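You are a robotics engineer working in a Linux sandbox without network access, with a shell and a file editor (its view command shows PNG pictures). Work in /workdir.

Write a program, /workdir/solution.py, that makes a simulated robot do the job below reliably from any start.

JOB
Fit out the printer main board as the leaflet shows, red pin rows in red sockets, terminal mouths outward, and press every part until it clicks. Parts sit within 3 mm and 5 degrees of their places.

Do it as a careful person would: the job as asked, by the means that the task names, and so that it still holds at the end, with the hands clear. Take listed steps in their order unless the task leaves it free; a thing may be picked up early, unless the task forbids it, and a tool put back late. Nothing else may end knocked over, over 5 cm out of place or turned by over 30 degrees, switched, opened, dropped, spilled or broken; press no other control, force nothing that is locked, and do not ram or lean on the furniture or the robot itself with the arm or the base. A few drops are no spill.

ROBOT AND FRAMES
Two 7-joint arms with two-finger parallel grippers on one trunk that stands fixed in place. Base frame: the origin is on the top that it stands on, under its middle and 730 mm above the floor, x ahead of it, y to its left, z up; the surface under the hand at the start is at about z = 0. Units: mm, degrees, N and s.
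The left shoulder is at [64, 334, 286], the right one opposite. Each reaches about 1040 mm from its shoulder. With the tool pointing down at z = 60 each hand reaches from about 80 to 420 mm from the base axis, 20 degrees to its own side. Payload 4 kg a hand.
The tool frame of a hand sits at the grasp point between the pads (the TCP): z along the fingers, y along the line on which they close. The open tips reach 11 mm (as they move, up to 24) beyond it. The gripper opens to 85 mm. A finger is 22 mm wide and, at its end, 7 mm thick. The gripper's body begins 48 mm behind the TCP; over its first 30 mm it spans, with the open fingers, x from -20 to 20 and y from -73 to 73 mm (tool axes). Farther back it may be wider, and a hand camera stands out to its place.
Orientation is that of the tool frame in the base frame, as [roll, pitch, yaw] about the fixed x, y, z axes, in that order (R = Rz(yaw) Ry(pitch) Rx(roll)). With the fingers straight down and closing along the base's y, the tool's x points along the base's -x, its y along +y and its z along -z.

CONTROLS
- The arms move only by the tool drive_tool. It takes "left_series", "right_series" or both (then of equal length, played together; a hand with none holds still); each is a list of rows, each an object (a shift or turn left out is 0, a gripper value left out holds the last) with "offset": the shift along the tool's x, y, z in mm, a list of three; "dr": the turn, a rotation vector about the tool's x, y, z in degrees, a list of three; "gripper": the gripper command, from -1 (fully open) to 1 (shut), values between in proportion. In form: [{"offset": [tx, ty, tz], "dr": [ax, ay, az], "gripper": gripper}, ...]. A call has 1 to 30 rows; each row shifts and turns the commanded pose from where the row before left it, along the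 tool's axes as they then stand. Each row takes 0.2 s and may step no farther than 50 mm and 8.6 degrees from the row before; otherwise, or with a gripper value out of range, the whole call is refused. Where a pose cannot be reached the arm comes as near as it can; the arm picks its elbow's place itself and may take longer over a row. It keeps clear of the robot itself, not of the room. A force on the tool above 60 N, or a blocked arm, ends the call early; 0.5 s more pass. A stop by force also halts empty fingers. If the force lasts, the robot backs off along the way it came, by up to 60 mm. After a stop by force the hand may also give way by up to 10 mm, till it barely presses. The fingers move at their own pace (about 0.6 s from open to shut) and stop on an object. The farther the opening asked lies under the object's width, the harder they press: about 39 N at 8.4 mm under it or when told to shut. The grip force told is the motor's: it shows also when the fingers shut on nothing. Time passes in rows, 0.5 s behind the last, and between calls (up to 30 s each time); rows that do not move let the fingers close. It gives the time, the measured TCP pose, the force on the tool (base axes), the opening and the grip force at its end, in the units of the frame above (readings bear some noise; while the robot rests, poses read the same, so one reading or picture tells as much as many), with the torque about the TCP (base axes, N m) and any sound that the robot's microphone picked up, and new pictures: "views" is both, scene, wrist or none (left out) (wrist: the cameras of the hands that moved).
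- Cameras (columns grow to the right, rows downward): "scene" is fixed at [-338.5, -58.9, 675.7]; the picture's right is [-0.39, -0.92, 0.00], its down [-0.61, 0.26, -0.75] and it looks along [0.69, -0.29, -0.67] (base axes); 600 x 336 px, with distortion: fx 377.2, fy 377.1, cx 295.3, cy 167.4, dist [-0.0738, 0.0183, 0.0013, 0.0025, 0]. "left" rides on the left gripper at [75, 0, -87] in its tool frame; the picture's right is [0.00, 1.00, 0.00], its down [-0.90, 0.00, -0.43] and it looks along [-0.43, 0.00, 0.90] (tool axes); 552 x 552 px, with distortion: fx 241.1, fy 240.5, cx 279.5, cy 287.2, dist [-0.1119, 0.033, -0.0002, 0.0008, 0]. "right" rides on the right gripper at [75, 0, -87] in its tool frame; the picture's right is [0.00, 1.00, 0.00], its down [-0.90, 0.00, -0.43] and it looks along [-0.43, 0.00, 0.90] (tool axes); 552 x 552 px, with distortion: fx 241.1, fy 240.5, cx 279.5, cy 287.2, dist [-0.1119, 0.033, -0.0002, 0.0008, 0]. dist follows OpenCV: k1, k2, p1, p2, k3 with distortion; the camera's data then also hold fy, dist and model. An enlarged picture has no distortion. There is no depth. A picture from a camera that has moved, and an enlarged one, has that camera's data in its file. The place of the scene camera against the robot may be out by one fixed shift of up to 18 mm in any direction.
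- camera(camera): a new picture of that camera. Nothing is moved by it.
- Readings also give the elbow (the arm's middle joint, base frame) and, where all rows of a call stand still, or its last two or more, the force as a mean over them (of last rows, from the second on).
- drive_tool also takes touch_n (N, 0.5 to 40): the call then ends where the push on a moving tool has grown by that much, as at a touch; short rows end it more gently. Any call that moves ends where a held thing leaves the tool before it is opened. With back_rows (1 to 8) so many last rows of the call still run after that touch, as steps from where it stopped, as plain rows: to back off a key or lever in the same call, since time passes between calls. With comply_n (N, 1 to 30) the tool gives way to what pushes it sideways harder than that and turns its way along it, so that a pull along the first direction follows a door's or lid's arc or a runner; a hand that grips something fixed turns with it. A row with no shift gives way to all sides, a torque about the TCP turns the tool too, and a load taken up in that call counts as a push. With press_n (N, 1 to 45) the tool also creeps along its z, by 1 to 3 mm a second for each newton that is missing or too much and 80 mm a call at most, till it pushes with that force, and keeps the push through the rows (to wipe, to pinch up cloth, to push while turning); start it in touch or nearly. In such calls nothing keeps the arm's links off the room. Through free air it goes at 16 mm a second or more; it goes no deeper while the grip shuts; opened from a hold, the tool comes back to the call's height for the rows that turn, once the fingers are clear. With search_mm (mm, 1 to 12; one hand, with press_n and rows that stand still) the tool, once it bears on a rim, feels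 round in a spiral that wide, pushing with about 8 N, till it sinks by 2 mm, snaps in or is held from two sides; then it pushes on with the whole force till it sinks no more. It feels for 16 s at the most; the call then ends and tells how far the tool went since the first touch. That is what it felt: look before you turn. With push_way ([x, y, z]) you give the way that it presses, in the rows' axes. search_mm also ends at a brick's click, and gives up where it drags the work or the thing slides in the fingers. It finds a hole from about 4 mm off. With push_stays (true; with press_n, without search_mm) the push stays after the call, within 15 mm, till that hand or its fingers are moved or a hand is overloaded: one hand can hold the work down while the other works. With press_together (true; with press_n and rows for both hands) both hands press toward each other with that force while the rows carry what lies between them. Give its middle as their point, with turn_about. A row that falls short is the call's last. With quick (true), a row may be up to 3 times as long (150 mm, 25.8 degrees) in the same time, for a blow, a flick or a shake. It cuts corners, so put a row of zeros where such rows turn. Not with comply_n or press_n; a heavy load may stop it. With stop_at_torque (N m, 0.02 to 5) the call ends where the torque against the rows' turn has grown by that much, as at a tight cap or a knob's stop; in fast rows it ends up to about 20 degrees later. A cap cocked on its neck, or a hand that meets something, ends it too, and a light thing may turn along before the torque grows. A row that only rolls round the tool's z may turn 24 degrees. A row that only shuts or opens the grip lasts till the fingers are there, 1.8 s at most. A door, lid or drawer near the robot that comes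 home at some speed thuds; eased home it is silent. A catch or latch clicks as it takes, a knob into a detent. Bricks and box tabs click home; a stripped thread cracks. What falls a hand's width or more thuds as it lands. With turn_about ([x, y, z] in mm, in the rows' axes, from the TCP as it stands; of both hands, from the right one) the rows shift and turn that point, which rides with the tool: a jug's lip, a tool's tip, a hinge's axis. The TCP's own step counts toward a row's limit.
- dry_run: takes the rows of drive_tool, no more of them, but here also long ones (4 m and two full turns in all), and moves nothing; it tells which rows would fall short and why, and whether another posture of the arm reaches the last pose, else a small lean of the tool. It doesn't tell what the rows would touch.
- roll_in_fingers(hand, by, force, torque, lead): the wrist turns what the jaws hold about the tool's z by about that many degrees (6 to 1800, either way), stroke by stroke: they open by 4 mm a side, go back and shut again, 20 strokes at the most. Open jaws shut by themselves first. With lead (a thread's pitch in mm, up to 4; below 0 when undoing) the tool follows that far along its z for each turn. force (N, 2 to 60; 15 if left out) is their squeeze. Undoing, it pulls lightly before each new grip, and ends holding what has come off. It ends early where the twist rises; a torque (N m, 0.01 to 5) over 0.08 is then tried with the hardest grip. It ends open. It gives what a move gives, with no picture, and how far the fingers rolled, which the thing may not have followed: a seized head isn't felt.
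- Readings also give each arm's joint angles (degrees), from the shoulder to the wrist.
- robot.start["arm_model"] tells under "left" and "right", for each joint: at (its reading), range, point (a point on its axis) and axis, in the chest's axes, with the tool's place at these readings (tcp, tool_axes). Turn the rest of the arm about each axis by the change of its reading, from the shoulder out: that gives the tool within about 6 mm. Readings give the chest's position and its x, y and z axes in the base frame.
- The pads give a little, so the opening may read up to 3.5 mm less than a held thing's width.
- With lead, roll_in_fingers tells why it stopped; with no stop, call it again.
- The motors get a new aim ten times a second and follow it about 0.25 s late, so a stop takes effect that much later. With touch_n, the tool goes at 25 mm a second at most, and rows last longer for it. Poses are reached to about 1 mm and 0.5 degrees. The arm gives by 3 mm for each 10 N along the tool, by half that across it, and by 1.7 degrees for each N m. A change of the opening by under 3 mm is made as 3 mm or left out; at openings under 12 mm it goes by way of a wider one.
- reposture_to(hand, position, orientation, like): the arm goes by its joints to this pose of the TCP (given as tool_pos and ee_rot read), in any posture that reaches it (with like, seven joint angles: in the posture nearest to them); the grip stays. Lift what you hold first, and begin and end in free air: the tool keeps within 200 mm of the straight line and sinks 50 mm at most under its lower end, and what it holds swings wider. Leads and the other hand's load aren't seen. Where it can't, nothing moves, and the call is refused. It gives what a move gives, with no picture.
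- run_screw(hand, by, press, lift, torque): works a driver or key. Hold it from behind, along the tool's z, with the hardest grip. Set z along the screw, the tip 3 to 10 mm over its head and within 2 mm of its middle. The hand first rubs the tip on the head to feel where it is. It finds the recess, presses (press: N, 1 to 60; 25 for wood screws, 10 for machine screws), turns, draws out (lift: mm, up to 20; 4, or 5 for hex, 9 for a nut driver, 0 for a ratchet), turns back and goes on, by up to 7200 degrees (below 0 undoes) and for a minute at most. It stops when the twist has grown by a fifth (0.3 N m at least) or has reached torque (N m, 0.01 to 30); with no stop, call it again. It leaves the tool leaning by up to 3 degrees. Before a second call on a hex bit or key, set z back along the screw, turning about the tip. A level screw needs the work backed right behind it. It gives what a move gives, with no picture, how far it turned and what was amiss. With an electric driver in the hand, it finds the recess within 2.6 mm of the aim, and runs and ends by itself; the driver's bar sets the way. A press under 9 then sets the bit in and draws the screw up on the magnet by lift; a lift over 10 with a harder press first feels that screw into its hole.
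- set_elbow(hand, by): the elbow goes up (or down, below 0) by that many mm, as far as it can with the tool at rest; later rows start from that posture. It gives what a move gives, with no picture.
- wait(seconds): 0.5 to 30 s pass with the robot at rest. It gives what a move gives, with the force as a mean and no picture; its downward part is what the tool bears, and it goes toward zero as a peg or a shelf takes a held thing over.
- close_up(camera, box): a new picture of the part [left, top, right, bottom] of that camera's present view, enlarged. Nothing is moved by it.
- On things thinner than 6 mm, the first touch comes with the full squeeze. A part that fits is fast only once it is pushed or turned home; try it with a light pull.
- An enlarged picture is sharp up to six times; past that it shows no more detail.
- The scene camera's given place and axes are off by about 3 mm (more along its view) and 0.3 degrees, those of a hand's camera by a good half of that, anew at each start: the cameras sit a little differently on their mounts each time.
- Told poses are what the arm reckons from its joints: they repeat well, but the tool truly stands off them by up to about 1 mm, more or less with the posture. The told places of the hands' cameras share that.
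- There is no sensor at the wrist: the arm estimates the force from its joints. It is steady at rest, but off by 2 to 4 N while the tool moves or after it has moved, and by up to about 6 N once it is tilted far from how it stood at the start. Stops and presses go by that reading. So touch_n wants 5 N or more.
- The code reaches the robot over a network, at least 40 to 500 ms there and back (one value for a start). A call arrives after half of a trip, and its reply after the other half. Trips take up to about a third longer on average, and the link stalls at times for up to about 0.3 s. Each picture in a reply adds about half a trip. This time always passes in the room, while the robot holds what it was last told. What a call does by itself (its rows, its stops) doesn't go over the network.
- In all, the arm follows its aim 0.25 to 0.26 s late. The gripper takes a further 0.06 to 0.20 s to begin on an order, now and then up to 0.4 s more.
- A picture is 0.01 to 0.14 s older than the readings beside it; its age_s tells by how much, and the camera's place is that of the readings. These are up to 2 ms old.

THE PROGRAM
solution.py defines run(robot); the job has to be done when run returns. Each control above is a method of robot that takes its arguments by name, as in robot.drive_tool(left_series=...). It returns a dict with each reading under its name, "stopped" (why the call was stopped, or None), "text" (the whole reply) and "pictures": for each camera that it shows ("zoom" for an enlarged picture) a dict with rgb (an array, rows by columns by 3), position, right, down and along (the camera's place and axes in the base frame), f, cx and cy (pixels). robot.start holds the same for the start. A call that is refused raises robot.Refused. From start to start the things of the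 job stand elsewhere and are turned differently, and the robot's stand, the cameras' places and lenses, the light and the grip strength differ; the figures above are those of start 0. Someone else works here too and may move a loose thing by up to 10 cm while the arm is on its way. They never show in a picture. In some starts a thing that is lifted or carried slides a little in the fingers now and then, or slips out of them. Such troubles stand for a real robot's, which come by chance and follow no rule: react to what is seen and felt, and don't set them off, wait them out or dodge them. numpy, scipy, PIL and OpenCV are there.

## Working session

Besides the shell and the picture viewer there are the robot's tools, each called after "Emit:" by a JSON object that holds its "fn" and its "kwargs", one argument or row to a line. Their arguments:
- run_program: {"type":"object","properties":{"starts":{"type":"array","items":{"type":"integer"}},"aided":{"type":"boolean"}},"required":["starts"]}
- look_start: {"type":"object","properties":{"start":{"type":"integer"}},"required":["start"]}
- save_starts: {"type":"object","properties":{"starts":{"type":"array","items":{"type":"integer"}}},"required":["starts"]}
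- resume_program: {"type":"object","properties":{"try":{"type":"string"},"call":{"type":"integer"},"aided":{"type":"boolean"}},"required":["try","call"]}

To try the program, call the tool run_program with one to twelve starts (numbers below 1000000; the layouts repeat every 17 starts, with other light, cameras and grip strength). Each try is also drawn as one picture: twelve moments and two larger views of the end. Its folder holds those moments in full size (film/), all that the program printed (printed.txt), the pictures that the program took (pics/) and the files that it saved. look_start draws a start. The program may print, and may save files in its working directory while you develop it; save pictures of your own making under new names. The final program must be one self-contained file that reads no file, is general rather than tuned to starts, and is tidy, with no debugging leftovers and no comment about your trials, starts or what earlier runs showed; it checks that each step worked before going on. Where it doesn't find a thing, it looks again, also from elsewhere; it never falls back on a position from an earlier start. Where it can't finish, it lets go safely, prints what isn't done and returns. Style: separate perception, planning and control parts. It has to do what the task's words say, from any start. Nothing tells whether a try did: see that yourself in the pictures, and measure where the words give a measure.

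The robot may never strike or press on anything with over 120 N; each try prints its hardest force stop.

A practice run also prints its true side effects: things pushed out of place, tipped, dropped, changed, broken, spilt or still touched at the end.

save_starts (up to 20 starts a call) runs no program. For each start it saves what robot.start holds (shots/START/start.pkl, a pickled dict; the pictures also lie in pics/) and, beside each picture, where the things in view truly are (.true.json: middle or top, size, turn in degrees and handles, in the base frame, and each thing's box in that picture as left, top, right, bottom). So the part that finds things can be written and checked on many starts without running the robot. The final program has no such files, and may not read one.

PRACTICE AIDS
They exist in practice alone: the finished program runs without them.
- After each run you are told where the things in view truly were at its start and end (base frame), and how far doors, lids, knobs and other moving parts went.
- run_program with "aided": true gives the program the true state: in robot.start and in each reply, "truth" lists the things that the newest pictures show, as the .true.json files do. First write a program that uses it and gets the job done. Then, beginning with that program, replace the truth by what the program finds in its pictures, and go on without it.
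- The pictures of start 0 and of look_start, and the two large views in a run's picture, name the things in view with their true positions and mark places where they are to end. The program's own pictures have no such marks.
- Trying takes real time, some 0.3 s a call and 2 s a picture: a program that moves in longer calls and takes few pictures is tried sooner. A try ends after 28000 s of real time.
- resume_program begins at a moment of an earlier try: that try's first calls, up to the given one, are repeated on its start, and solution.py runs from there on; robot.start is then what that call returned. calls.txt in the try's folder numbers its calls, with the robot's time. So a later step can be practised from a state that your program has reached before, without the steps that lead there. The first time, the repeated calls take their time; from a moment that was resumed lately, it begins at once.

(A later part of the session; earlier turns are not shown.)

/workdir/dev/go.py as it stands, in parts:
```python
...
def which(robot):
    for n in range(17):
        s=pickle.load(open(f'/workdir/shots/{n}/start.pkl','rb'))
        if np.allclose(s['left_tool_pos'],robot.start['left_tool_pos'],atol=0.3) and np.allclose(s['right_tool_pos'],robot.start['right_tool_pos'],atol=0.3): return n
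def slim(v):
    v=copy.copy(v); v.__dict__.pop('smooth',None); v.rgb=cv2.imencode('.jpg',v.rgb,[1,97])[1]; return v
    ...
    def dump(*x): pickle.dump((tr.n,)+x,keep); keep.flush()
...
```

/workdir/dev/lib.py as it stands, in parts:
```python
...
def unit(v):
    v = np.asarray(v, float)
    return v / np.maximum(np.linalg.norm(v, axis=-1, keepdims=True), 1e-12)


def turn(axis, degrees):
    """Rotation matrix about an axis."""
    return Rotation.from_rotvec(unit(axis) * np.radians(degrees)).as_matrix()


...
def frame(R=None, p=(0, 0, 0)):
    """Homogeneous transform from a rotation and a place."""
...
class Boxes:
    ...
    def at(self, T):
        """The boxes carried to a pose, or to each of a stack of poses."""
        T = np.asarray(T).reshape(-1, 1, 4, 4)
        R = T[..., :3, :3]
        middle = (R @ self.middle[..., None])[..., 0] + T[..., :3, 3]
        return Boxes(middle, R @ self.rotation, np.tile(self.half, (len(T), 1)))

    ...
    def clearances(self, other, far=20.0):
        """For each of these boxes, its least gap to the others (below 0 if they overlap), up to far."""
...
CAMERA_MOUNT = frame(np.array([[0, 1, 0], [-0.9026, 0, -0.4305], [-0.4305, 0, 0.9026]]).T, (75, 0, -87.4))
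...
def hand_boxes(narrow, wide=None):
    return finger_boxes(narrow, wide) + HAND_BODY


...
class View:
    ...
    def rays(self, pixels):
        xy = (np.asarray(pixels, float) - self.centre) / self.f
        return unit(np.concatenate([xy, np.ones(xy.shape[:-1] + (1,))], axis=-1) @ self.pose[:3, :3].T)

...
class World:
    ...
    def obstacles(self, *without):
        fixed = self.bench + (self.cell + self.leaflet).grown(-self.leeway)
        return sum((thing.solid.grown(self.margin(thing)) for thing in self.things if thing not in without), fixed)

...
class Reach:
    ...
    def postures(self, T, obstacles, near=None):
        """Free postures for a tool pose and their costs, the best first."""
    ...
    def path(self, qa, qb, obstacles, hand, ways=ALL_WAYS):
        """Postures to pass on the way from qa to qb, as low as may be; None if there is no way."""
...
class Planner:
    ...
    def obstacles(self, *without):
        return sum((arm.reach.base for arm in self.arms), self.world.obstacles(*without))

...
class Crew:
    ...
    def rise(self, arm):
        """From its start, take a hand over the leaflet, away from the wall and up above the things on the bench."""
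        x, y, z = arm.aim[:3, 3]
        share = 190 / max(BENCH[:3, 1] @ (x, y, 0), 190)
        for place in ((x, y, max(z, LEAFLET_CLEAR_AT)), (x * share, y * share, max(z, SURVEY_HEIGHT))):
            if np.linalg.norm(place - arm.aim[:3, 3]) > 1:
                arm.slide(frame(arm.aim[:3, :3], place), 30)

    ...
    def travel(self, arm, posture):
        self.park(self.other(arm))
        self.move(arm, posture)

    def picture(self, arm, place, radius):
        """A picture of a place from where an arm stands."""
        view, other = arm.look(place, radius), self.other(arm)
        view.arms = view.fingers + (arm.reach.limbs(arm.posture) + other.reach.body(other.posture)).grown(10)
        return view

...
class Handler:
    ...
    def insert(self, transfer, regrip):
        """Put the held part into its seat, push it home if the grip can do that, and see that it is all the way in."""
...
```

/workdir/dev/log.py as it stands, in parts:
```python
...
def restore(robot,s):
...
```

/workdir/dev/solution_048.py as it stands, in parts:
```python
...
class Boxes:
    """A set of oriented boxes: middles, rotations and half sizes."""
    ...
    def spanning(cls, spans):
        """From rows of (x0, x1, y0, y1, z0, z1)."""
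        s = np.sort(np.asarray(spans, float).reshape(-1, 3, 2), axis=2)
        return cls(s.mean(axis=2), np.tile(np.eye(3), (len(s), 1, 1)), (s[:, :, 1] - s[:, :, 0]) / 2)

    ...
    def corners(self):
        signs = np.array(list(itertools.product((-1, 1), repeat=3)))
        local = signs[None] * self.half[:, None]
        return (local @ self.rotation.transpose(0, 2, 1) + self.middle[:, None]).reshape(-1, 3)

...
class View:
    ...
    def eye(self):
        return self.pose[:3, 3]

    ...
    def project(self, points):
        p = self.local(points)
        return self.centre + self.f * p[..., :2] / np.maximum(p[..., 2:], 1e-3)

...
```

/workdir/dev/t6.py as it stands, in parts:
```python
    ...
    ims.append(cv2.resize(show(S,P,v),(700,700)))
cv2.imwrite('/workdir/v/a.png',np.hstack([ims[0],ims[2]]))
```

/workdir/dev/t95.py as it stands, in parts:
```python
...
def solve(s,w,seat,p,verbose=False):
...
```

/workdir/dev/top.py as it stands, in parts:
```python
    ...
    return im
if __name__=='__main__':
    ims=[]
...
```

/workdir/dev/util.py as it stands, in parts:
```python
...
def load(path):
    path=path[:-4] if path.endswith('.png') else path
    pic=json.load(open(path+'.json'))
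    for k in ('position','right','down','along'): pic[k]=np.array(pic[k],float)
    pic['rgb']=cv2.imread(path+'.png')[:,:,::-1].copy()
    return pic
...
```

```bash
cd /workdir; cat src/47_sight.py src/65_crew.py; sed -n 1,32p src/10_robot.py; cat src/60_arm.py
```

```text
# ======================================================================
# Planning: where to look from
# ======================================================================

# the tool's lean, and the angle from the tool's axis at which the place is seen
STANCES = ((0, 0), (0, 15), (0, 30), (0, -14), (-15, 30), (20, -12), (-25, 20), (25, 25), (-35, 5), (40, 25))


def camera_toward(place, yaw, lean, angle, distance):
    """The tool pose whose camera sees a place from a distance."""
    R = pointing_down(yaw, lean)
    return frame(R, place - R @ (CAMERA_MOUNT[:3, 3] + distance * turn(Y, -angle) @ Z))


def in_sight(eye, place, spread, obstacles):
    """The share of a patch around a place that the obstacles leave visible."""
    across = aligning(Z, eye - place)[:, :2].T * spread
    targets = place + np.vstack([np.zeros(3), across, -across])
    sight = targets - eye
    return np.mean(obstacles.entries(eye, unit(sight)).min(axis=1) > np.linalg.norm(sight, axis=1) - spread - 4)


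def is_hidden(thing, tool, opening, obstacles):
    """Whether the fingers or other things hide most of a thing from the camera of a hand at a pose."""
    eye = apply(tool, CAMERA_MOUNT[:3, 3])
    return in_sight(eye, thing.middle, thing.kind.shape.radius / 3, obstacles + finger_boxes(opening).at(tool)) < 0.5


def viewpoints(reach, now, place, spread, distance, obstacles, unexplored, hand, earlier=(), slant=25, normal=None):
    """Postures that look at a place with their costs, the best first.

    Earlier views are to be complemented, and one of two opposite faces is to show if their normal is given.
    """
    solid, found = obstacles + reach.base, []
    for (lean, angle), yaw in itertools.product(STANCES, range(15, 360, 30)):
        for farther in (0, 50, 120):
            T = camera_toward(place, yaw, lean, angle, distance + farther)
            if hand.at(T).clearances(solid + unexplored, 15).min() > 12:
                break
        else:
            continue
        eye = apply(T, CAMERA_MOUNT[:3, 3])
        way = unit(eye - place)
        cost = farther / 40 + ((np.degrees(np.arccos(way[2])) - slant) / 20) ** 2
        cost += 12 * (1 - in_sight(eye, place, spread, solid + hand.at(T)))
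        if normal is not None:
            cost += (max(0.65 - abs(way @ normal), 0) / 0.06) ** 2
        for view in earlier:
            parallax = np.degrees(np.arccos(np.clip(way @ unit(view.eye - place), -1, 1)))
            cost += (max(50 - parallax, 0) / 12) ** 2
        found.append((cost, T))
    options = []
    for cost, T in sorted(found, key=lambda option: option[0]):
        if options and cost > min(option[0] for option in options) + 1:
            break
        postures, costs = reach.postures(T, obstacles + unexplored, now)
        if len(postures):
            options.append((cost + costs[0], postures[0]))
    return sorted(options, key=lambda option: option[0])


# ======================================================================
# Control: the two arms together
# ======================================================================

class Crew:
    """One arm works at a time, while the other one waits out of the way."""

    def __init__(self, robot, world):
        self.link, self.world = Link(robot), world
        self.arms = {name: Arm(self.link, name) for name in HANDS}
        self.watch = None           # on the leaflet, once it has been found
        self.parked = {name: arm.reach.postures(PARKED[name], world.obstacles())[0][0] for name, arm in self.arms.items()}

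    def other(self, arm):
        return self.arms[HANDS[1 - HANDS.index(arm.name)]]

    def obstacles(self, arm, *without):
        """What an arm has to keep clear of once the other one is parked."""
        other = self.other(arm)
        return self.world.obstacles(*without) + other.reach.body(other.posture if self.is_parked(other) else self.parked[other.name])

    def is_parked(self, arm):
        return np.abs(arm.posture - self.parked[arm.name]).max() < np.radians(8)

    def park(self, arm):
        if not self.is_parked(arm):
            self.move(arm, self.parked[arm.name])

    def rise(self, arm):
        """From its start, take a hand over the leaflet, away from the wall and up above the things on the bench."""
        x, y, z = arm.aim[:3, 3]
        share = 190 / max(BENCH[:3, 1] @ (x, y, 0), 190)
        for place in ((x, y, max(z, LEAFLET_CLEAR_AT)), (x * share, y * share, max(z, SURVEY_HEIGHT))):
            if np.linalg.norm(place - arm.aim[:3, 3]) > 1:
                arm.slide(frame(arm.aim[:3, :3], place), 30)

    def move(self, arm, posture):
        other = self.other(arm)
        obstacles = self.world.obstacles(arm.held) + self.world.unexplored + other.reach.body(other.posture)
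        way = arm.reach.path(arm.posture, posture, obstacles, arm.body())
        if way is None:
            ends = arm.posture, self.parked[arm.name], posture
            legs = [arm.reach.path(a, b, obstacles, arm.body()) for a, b in zip(ends, ends[1:])]
            if not all(legs):
                raise Setback(f"no free way for the {arm.name} arm")
            way = legs[0] + legs[1]
        for q in way:
            arm.swing(q)

    def travel(self, arm, posture):
        self.park(self.other(arm))
        self.move(arm, posture)

    def picture(self, arm, place, radius):
        """A picture of a place from where an arm stands."""
        view, other = arm.look(place, radius), self.other(arm)
        view.arms = view.fingers + (arm.reach.limbs(arm.posture) + other.reach.body(other.posture)).grown(10)
        return view

    def scene(self):
        view = View(undistorted(self.link.call("camera", camera="scene")["pictures"]["scene"]))
        view.arms = sum((arm.reach.body(arm.posture) for arm in self.arms.values()), Boxes())
        return view

    def mind_leaflet(self):
        if self.watch and self.watch.has_moved(self.scene()):
            self.world.leaflet = leaflet_boxes(self.watch.pose).grown(4)

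    def look(self, place, radius, distance, earlier=(), arms=None, slant=25, normal=None):
        """A picture of a place from a viewpoint that adds to the earlier ones."""
        options = []
        if not earlier:
            self.mind_leaflet()
        for arm in arms or self.arms.values():
            found = viewpoints(arm.reach, arm.posture, place, min(radius / 3, 12), distance,
                               self.obstacles(arm), self.world.unexplored, arm.body(), earlier, slant, normal)
            options += [(cost + 2 * (not self.is_parked(self.other(arm))), arm, q) for cost, q in found[:3]]
        for _, arm, posture in sorted(options, key=lambda option: option[0]):
            try:
                self.travel(arm, posture)
            except Setback:
                continue
            return self.picture(arm, place, radius)
        raise Setback("no viewpoint on the place")


# ======================================================================
# What is known beforehand: the robot and its cell
# ======================================================================

HANDS = ("left", "right")
FULL_OPENING = 85.0
PAD_HALF_WIDTH, PAD_LENGTH, PAD_THICKNESS = 11.0, 37.5, 7.5
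CAMERA_MOUNT = frame(np.array([[0, 1, 0], [-0.9026, 0, -0.4305], [-0.4305, 0, 0.9026]]).T, (75, 0, -87.4))
BENCH = frame(turn(Z, -45))        # x runs along the wall behind the bench, y toward it
WALL_CLEAR_TO = 415.0              # the whiteboard's tray stands out to here
LEAFLET_CLEAR_AT = 295.0           # open fingers pass over the leaflet's top here
SURVEY_HEIGHT = 335.0              # the hands are well above anything on the bench here
PARKED = {"left": frame(pointing_down(225), (250, 150, 350)), "right": frame(pointing_down(170), (230, -670, 340))}


def on_bench(u, v, z):
    return apply(BENCH, np.stack(np.broadcast_arrays(u, v, z), axis=-1))


def tip_reach(opening):
    """How far the finger tips lie beyond the TCP; the fingers swing on an arc."""
    return np.sqrt(57.15 ** 2 - (opening / 2 - 4.9) ** 2) - 32.5


def both_sides(spans):
    return spans + [(x0, x1, -y0, -y1, z0, z1) for x0, x1, y0, y1, z0, z1 in spans]


def pad_boxes(narrow, wide=None):
    """The space the pads sweep between two openings, in the tool frame."""
    wide = narrow if wide is None else wide
    tip = max(tip_reach(narrow), tip_reach(wide))
# ======================================================================
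# Control: one arm
# ======================================================================

GUARD = 9.0             # newtons that end a move which should touch nothing
TOUCH = 6.0             # newtons that tell a touch


class Setback(Exception):
    """A step did not go as planned; some things may have gone astray in it."""

    def __init__(self, message, *astray):
        super().__init__(message)
        self.astray = astray


class Arm:
    """Moves one hand and keeps track of what it was told."""

    def __init__(self, link, name):
        self.link, self.name = link, name
        start = link.robot.start
        self.reach = Reach(Kinematics(start["arm_model"][name], np.array(start["chest position"])))
        self.lens = start["pictures"][name]
        self.mount_error = np.eye(4)
        self.offsets = [np.zeros(3)]            # of the tool as its pictures tell it, from the tool as it reads
        self.aim = self.pose
        self.stop = None                        # the stop at which the hand is down among things
        self.held = None                        # the part in the fingers
        self.grasp = self.hold = None           # its pose in the tool frame: as it was taken, and as it was last seen

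    def body(self):
        """The hand with what it holds, in the tool frame."""
        boxes = hand_boxes(self.opening)
        return boxes + self.held.kind.solid.at(self.hold) if self.held else boxes

    def read(self, key):
        return self.link.readings[f"{self.name}_{key}"]

    @property
    def pose(self):
        R = Rotation.from_euler("xyz", self.read("ee_rot"), degrees=True).as_matrix()
        return frame(R, self.read("tool_pos") + self.offset)

    @property
    def offset(self):
        return np.mean(self.offsets[-8:], axis=0)

    @property
    def posture(self):
        return np.radians(self.read("joint angles"))

    @property
    def opening(self):
        return float(self.read("finger_gap"))

    @property
    def has_hold(self):
        """Whether something keeps the fingers apart, once they have been shut."""
        return self.opening > 1.5

    @property
    def force(self):
        return np.array(self.read("contact_force"), float)

    def drive(self, rows, **options):
        return self.link.call("drive_tool", **{f"{self.name}_series": rows}, **options)["stopped"]

    def slide(self, T, step=20.0, **options):
        """Take the tool straight to a pose; gives the reason if it was stopped on the way."""
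        count = int(np.ceil(max(distance_between(self.aim, T) / step, angle_between(self.aim, T) / 6, 1)))
        poses = [blend(self.aim, T, i / count) for i in range(count + 1)]
        changes = [inverse(a) @ b for a, b in zip(poses, poses[1:])]
        rows = [{"offset": D[:3, 3].tolist(), "dr": Rotation.from_matrix(D[:3, :3]).as_rotvec(degrees=True).tolist()}
                for D in changes]
        for first in range(0, count, 30):
            stopped = self.drive(rows[first:first + 30], **options)
            if stopped:
                line = (T - self.aim)[:3, 3]
                on_line = blend(self.aim, T, np.clip((self.pose - self.aim)[:3, 3] @ line / max(line @ line, 1), 0, 1))
                self.aim = on_line if "touch_n" in options and distance_between(on_line, self.pose) < 3 else self.pose
                return stopped
        self.aim = T
        return None

    def approach(self, stop, tool, short=0.0):
        """From a stop's posture, go down to a tool pose near the stop's own, or short of it; tells whether all was free."""
        self.stop = stop
        heights = (stop.height, short) if short < stop.height else (short,)
        return not any(self.slide(moved(tool, height * stop.way), 4, touch_n=GUARD) for height in heights)

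    def withdraw(self):
        """If the hand is down at a stop, take it straight back up; tells whether it got there in one go."""
        stop, self.stop = self.stop, None
        if stop is None:
            return True
        above = moved(self.aim, max(stop.height + (stop.tool - self.aim)[:3, 3] @ stop.way, 0) * stop.way)
        if self.slide(above, 8):
            self.slide(above, 8)
            return False
        return True

    def push(self, way, limit, room):
        """Push along a way until something snaps in or slips, the force reaches a limit or the room is used up.

        The arm bends aside under load, which the aim makes up for. It eases off in the end.
        """
        start, calm, snaps, opening = self.pose, self.force, self.link.snaps, self.opening
        across = np.eye(3) - np.outer(way, way)
        for _ in range(20):
            force, gone = -self.force @ way, (self.pose - start)[:3, 3]
            slipped = np.linalg.norm(across @ gone) > 3 or abs(self.opening - opening) > 1.5
            if self.link.snaps > snaps or slipped or force > limit or gone @ way > room:
                break
            if self.slide(moved(self.aim, np.clip((limit + 3 - force) / 3, 1.5, 5) * way + 0.25 * across @ (self.force - calm)), 2):
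                break
        self.slide(frame(self.aim[:3, :3], self.pose[:3, 3]), 3)

    def swing(self, q, halvings=3):
        """Go to a posture by the joints; where the robot refuses that in one go, by halves."""
        T = self.reach.kin.forward(q)[2][0]
        orientation = Rotation.from_matrix(T[:3, :3]).as_euler("xyz", degrees=True)
        try:
            reply = self.link.call("reposture_to", hand=self.name, position=(T[:3, 3] - self.offset).tolist(),
                                   orientation=orientation.tolist(), like=np.degrees(q).tolist())
        except Setback:
            reply = None
        if reply is None and halvings:
            for goal in ((self.posture + q) / 2, q):
                self.swing(goal, halvings - 1)
            return
        stopped = reply["stopped"] if reply else self.slide(T)
        self.aim = T
        if stopped or distance_between(self.pose, T) > 5:
            self.aim = self.pose
            raise Setback(f"a move of the {self.name} arm ended early: {(stopped or 'it fell short').split(';')[0]}")

    def set_opening(self, opening):
        self.drive([{"gripper": float(np.clip(1 - 2 * opening / FULL_OPENING, -1, 1))}])

    def look(self, point, radius):
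        """An enlarged picture of what lies within a radius of a point."""
        lens = self.lens
        p = apply(inverse(self.pose @ CAMERA_MOUNT @ self.mount_error), point)
        if p[2] < 20:
            raise Setback("the place is behind the camera")
        span = p[:2] / p[2] + np.array([[-1, -1], [1, 1], [-1, 1], [1, -1]]) * radius / p[2]
        r2 = np.minimum(np.sum(span ** 2, axis=1, keepdims=True), 2.5)
        pixels = span * (1 + lens["dist"][0] * r2 + lens["dist"][1] * r2 ** 2) * lens["f"] + (lens["cx"], lens["cy"])
        size = lens["rgb"].shape[0]
        half = np.clip(np.ptp(pixels, axis=0).max() / 2, size / 12, size / 2)
        middle = np.clip((pixels.min(axis=0) + pixels.max(axis=0)) / 2, half, size - half)
        box = np.round(np.concatenate([middle - half, middle + half])).astype(int).tolist()
        picture = self.link.call("close_up", camera=self.name, box=box)["pictures"]["zoom"]
        view = HandView(picture, self.mount_error, self.opening, self.name)
        before = self.offset
        self.offsets.append(view.tool[:3, 3] - self.read("tool_pos"))
        self.aim = moved(self.aim, self.offset - before)
        return view


class Link:
    """The connection to the robot, with its newest readings and a count of the snaps that it has heard."""

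    def __init__(self, robot):
        self.robot = robot
        self.readings = dict(robot.start)
        self.snaps = 0

    def call(self, control, **arguments):
        try:
            reply = getattr(self.robot, control)(**arguments)
        except self.robot.Refused as refusal:
            raise Setback(f"a call of {control} was refused: {refusal}") from refusal
        self.readings.update(reply)
        heard = " ".join(line for line in reply["text"].splitlines() if line.startswith("heard"))
        self.snaps += heard.count("snap") + heard.count("click")
        return reply
```

```bash
cd /workdir/dev; cat > tk.py <<'E'
import sys; sys.path.insert(0,'/workdir/dev')
from go import *
def trunk(robot):
    s=which(robot); w,c=restore(robot,s); out=[]
    for a in c.arms.values(): c.rise(a)
    place=np.array([25.,0,70])
    for az,el in ((90,20),(60,25),(0,35),(-45,30),(-80,30),(20,70),(100,55)):
        way=np.array([np.cos(np.radians(az))*np.cos(np.radians(el)),np.sin(np.radians(az))*np.cos(np.radians(el)),np.sin(np.radians(el))])
        opts=[]
        for d in (200,250,300):
          for ang in (15,30,45,60):
            for sgn in (1,-1):
              side=unit(np.cross(Z,way))*sgn; z=-way; Rv=np.stack([np.cross(side,z),side,z],1)
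              R=Rv@turn(Y,ang); T=frame(R,place+d*way-R@CAMERA_MOUNT[:3,3])
              for a in c.arms.values():
                ob=c.obstacles(a)+w.unexplored
                if T[2,2]>0 or hand_boxes(85).at(T).clearances(ob+a.reach.base,30).min()<15: continue
                q,k=a.reach.postures(T,ob)
                if len(q): opts.append((k[0]+d/100+abs(ang-35)/10,a,q[0]))
        for _,a,q in sorted(opts,key=lambda o:o[0])[:4]:
            try: c.travel(a,q)
            except Setback as e: print(e); continue
            out.append(slim(c.picture(a,place,105))); print(az,el,a.name); break
    pickle.dump(out,open('trunk.pkl','wb'))
E
cat > ../solution.py <<'E'
import sys; sys.path.insert(0,'/workdir/dev')
import tk
def run(robot): tk.trunk(robot)
E
```

```text
(no output)
```

Emit:
{"fn": "run_program", "kwargs": {
  "starts": [7],
  "aided": true
}}

```text
start 7: the program ran to its end; ended at 102 s after 33 calls; force stops 0; side effects: none; picture: runs/049_start7/film.png
truly, at the start (base frame, mm): printer main board middle [272.0, -236.0, 39.0], turned -45.0 degrees; stepper driver middle [148.0, -138.0, 19.0], turned 54.0 degrees; stepper driver middle [93.0, -251.0, 9.0], turned -32.0 degrees; stepper driver middle [131.0, 21.0, 11.0], turned -96.0 degrees; stepper driver middle [179.0, -56.0, 19.0], turned -156.0 degrees; radio module middle [241.0, -94.0, 19.0], turned -147.0 degrees; board fuse middle [341.0, -185.0, 14.0], turned -78.0 degrees; board fuse middle [375.0, -346.0, 14.0], turned 115.0 degrees; terminal block middle [165.0, -365.0, 7.0], turned -85.0 degrees; terminal block middle [206.0, -412.0, 7.0], turned 28.0 degrees; fan bridge middle [90.0, -168.0, 26.0], turned -45.0 degrees; driver fan middle [244.0,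 -354.0, 19.0], turned -25.0 degrees; main board leaflet middle [435.0, -53.0, 133.0], turned -38.0 degrees; small work board middle [256.0, -234.0, 11.0], turned -45.0 degrees
truly, at the end (base frame, mm): printer main board middle [272.0, -236.0, 39.0], turned -45.0 degrees; stepper driver middle [148.0, -138.0, 19.0], turned 54.0 degrees; stepper driver middle [93.0, -251.0, 9.0], turned -32.0 degrees; stepper driver middle [131.0, 21.0, 11.0], turned -96.0 degrees; stepper driver middle [179.0, -56.0, 19.0], turned -156.0 degrees; stepper driver middle [16.0, -179.0, 7.0], turned 145.0 degrees; radio module middle [241.0, -94.0, 19.0], turned -147.0 degrees; board fuse middle [341.0, -185.0, 14.0], turned -78.0 degrees; board fuse middle [375.0, -346.0, 14.0], turned 115.0 degrees; terminal block middle [165.0, -365.0, 7.0], turned -85.0 degrees; terminal block middle [206.0, -412.0, 7.0], turned 28.0 degrees; fan bridge middle [90.0, -168.0, 26.0], turned -45.0 degrees; driver fan middle [244.0, -354.0, 19.0], turned -25.0 degrees; orange cloth middle [-98.0, 137.0, 18.0], its own corners [[-39.0, 229.0, 1.0], [-119.0, 157.0, 1.0], [-95.0, 41.0, 14.0], [-107.0, 206.0, 2.0]], 25% lying open; red parts tray middle [-219.0, 332.0, 143.0], turned -45.0 degrees; hex key middle [-339.0, 325.0, 133.0], turned -45.0 degrees
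90 20 right
0 35 left
-45 30 left
-80 30 left
20 70 left
no free way for the right arm
100 55 left
```

```bash
cd /workdir; cp dev/solution_048.py solution.py; cd dev; cat > t100.py <<'E'
from top import *
import glob
V=pickle.load(open(sorted(glob.glob('/workdir/runs/*_start7/trunk.pkl'))[-1],'rb'))
for v in V: v.rgb=cv2.imdecode(v.rgb,1)
E_=[(i,j) for i in range(8) for j in range(i) if bin(i^j).count('1')==1]
def show(B,circ=(),name='o.png',which=None,k=1):
    ims=[]
    for n,v in enumerate(V):
        if which and n not in which: continue
        im=(255*(v.rgb[...,::-1]/255.)**0.6).astype(np.uint8).copy(); im=cv2.resize(im,None,fx=k,fy=k,interpolation=cv2.INTER_CUBIC)
        for i in range(len(B)):
            p=(v.project(B[i:i+1].corners())+.5)*k-.5
            for a,b in E_: cv2.line(im,tuple(p[a].round().astype(int)),tuple(p[b].round().astype(int)),(0,0,255),1)
        for r,z in circ:
            a=np.linspace(0,2*np.pi,60); cv2.polylines(im,[((v.project(np.c_[r*np.cos(a),r*np.sin(a),0*a+z])+.5)*k-.5).round().astype(np.int32)],True,(0,255,0),1)
        cv2.putText(im,'%d %s'%(n,v.eye.round()),(5,15),0,0.5,(255,0,0)); ims.append(im)
    c=3 if k==1 else 2
    while len(ims)%c: ims.append(0*ims[0])
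    cv2.imwrite('/workdir/v/'+name,np.vstack([np.hstack(ims[i:i+c]) for i in range(0,len(ims),c)]))
if __name__=='__main__':
    show(Boxes.spanning([(-100, 80, -32, 32, 76, 112)])+Boxes.spanning([(-24, 24, -24, 24, 0, 360)]).at(frame(turn(Y, -14), (0, 0, 100))),[(50,0),(50,76)])
E
python3 t100.py
```

```text
(no output)
```

View /workdir/v/o.png

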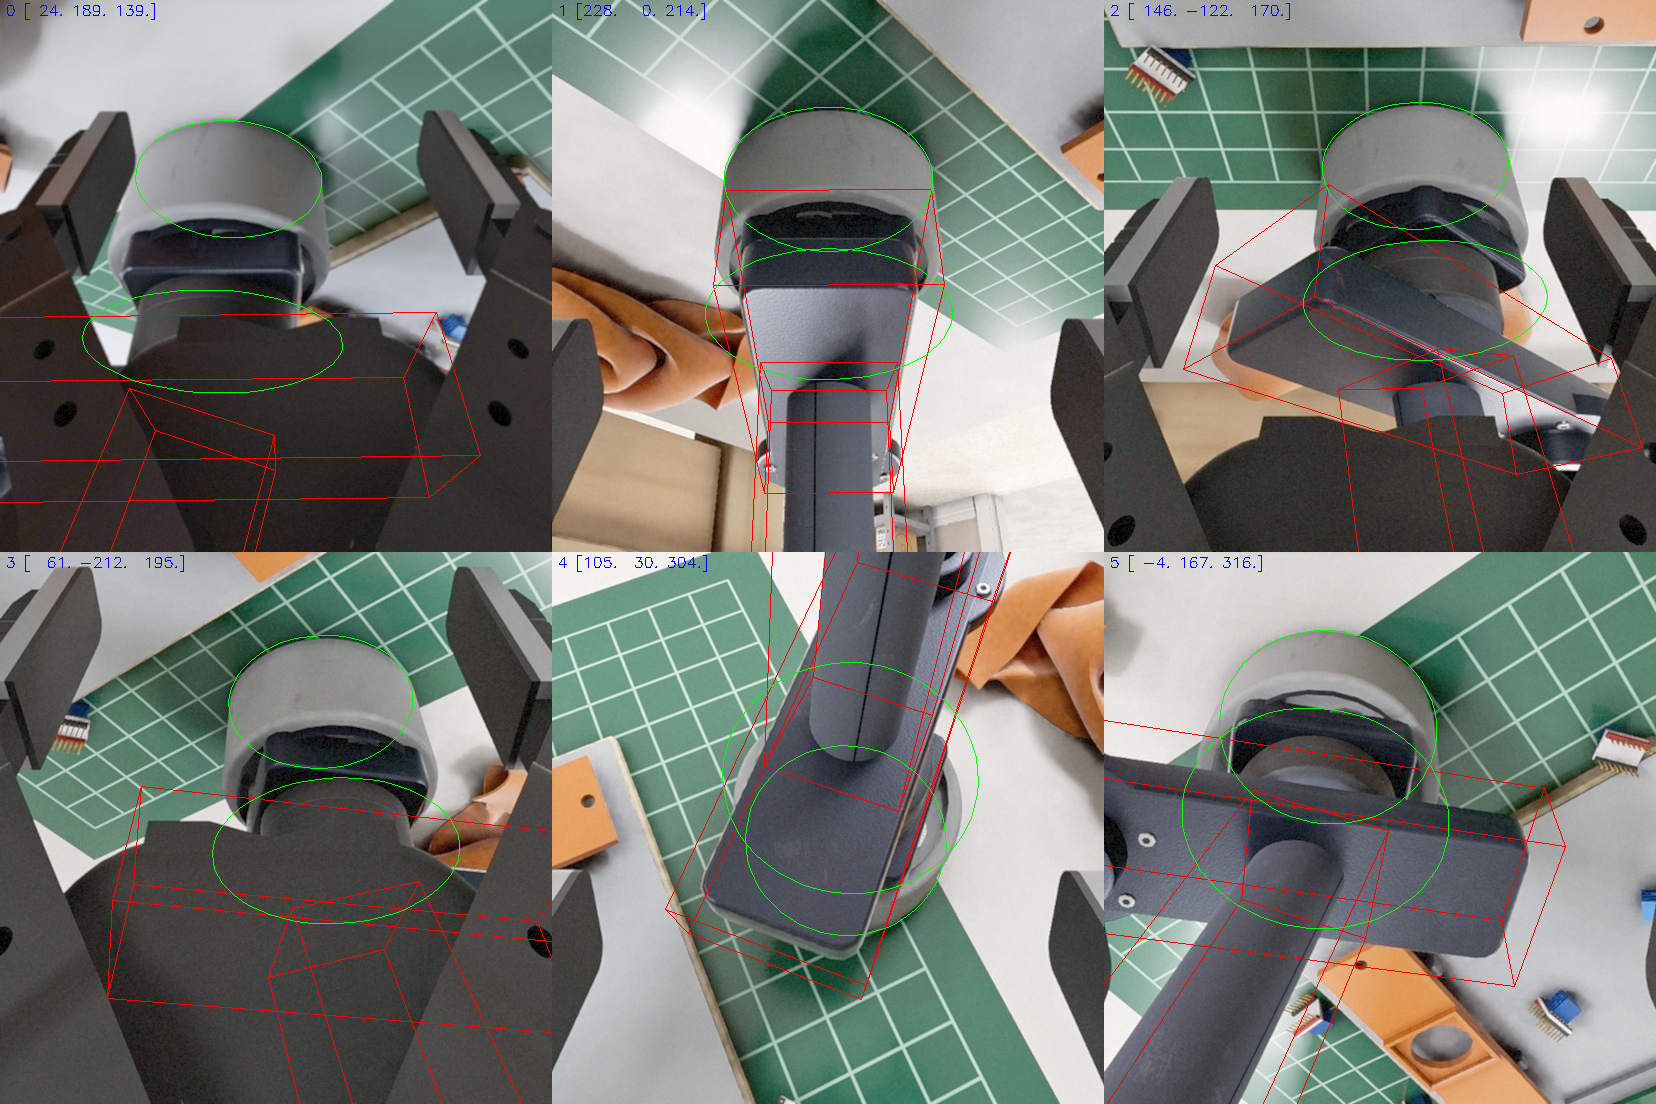

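```bash
cd /workdir/dev; cat > t101.py <<'E'
from t100 import *
def tri(obs):
    A=np.zeros((3,3)); b=np.zeros(3)
    for n,p in obs:
        d=V[n].rays(np.array(p,float)); P=np.eye(3)-np.outer(d,d); A+=P; b+=P@V[n].eye
    x=np.linalg.solve(A,b); return x.round(1),[np.linalg.norm(V[n].project(x)-p).round(1) for n,p in obs]
print(tri([(1,(192,288)),(2,(122,337)),(4,(303,402)),(5,(426,296))]),tri([(1,(366,288)),(2,(122,337)),(4,(303,402)),(5,(426,296))]))
print(tri([(1,(366,288)),(2,(214,300)),(4,(147,340)),(5,(396,408))]),tri([(1,(192,288)),(2,(214,300)),(4,(147,340)),(5,(396,408))]))
print(V[1].project([[70,25,107],[70,-25,107]]))
E
python3 t101.py
```

```text
(array([ 71.4,  24.9, 104.5]), [np.float64(7.8), np.float64(8.5), np.float64(3.5), np.float64(2.1)]) (array([ 75.7,   7.7, 105.9]), [np.float64(116.8), np.float64(19.1), np.float64(61.7), np.float64(41.9)])
(array([ 72.7, -25.1, 108.1]), [np.float64(2.8), np.float64(2.9), np.float64(5.3), np.float64(3.2)]) (array([ 71.8,  -7.8, 112.1]), [np.float64(112.7), np.float64(52.0), np.float64(53.8), np.float64(27.4)])
[[191.58 290.17]
 [361.43 289.81]]
```

```bash
cd /workdir/dev; cat > t101.py <<'E'
from t100 import *
B=Boxes.spanning([(-100, 73, -26, 26, 88, 108),(-38,38,-38,38,38,52)])+Boxes.spanning([(-16, 16, -16, 16, 0, 360)]).at(frame(turn(Y, -14), (0, 0, 100)))
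show(B,[(50,0),(50,38),(34,88)],which=[1,2,4,5],k=1.5)
E
python3 t101.py
```

```text
(no output)
```

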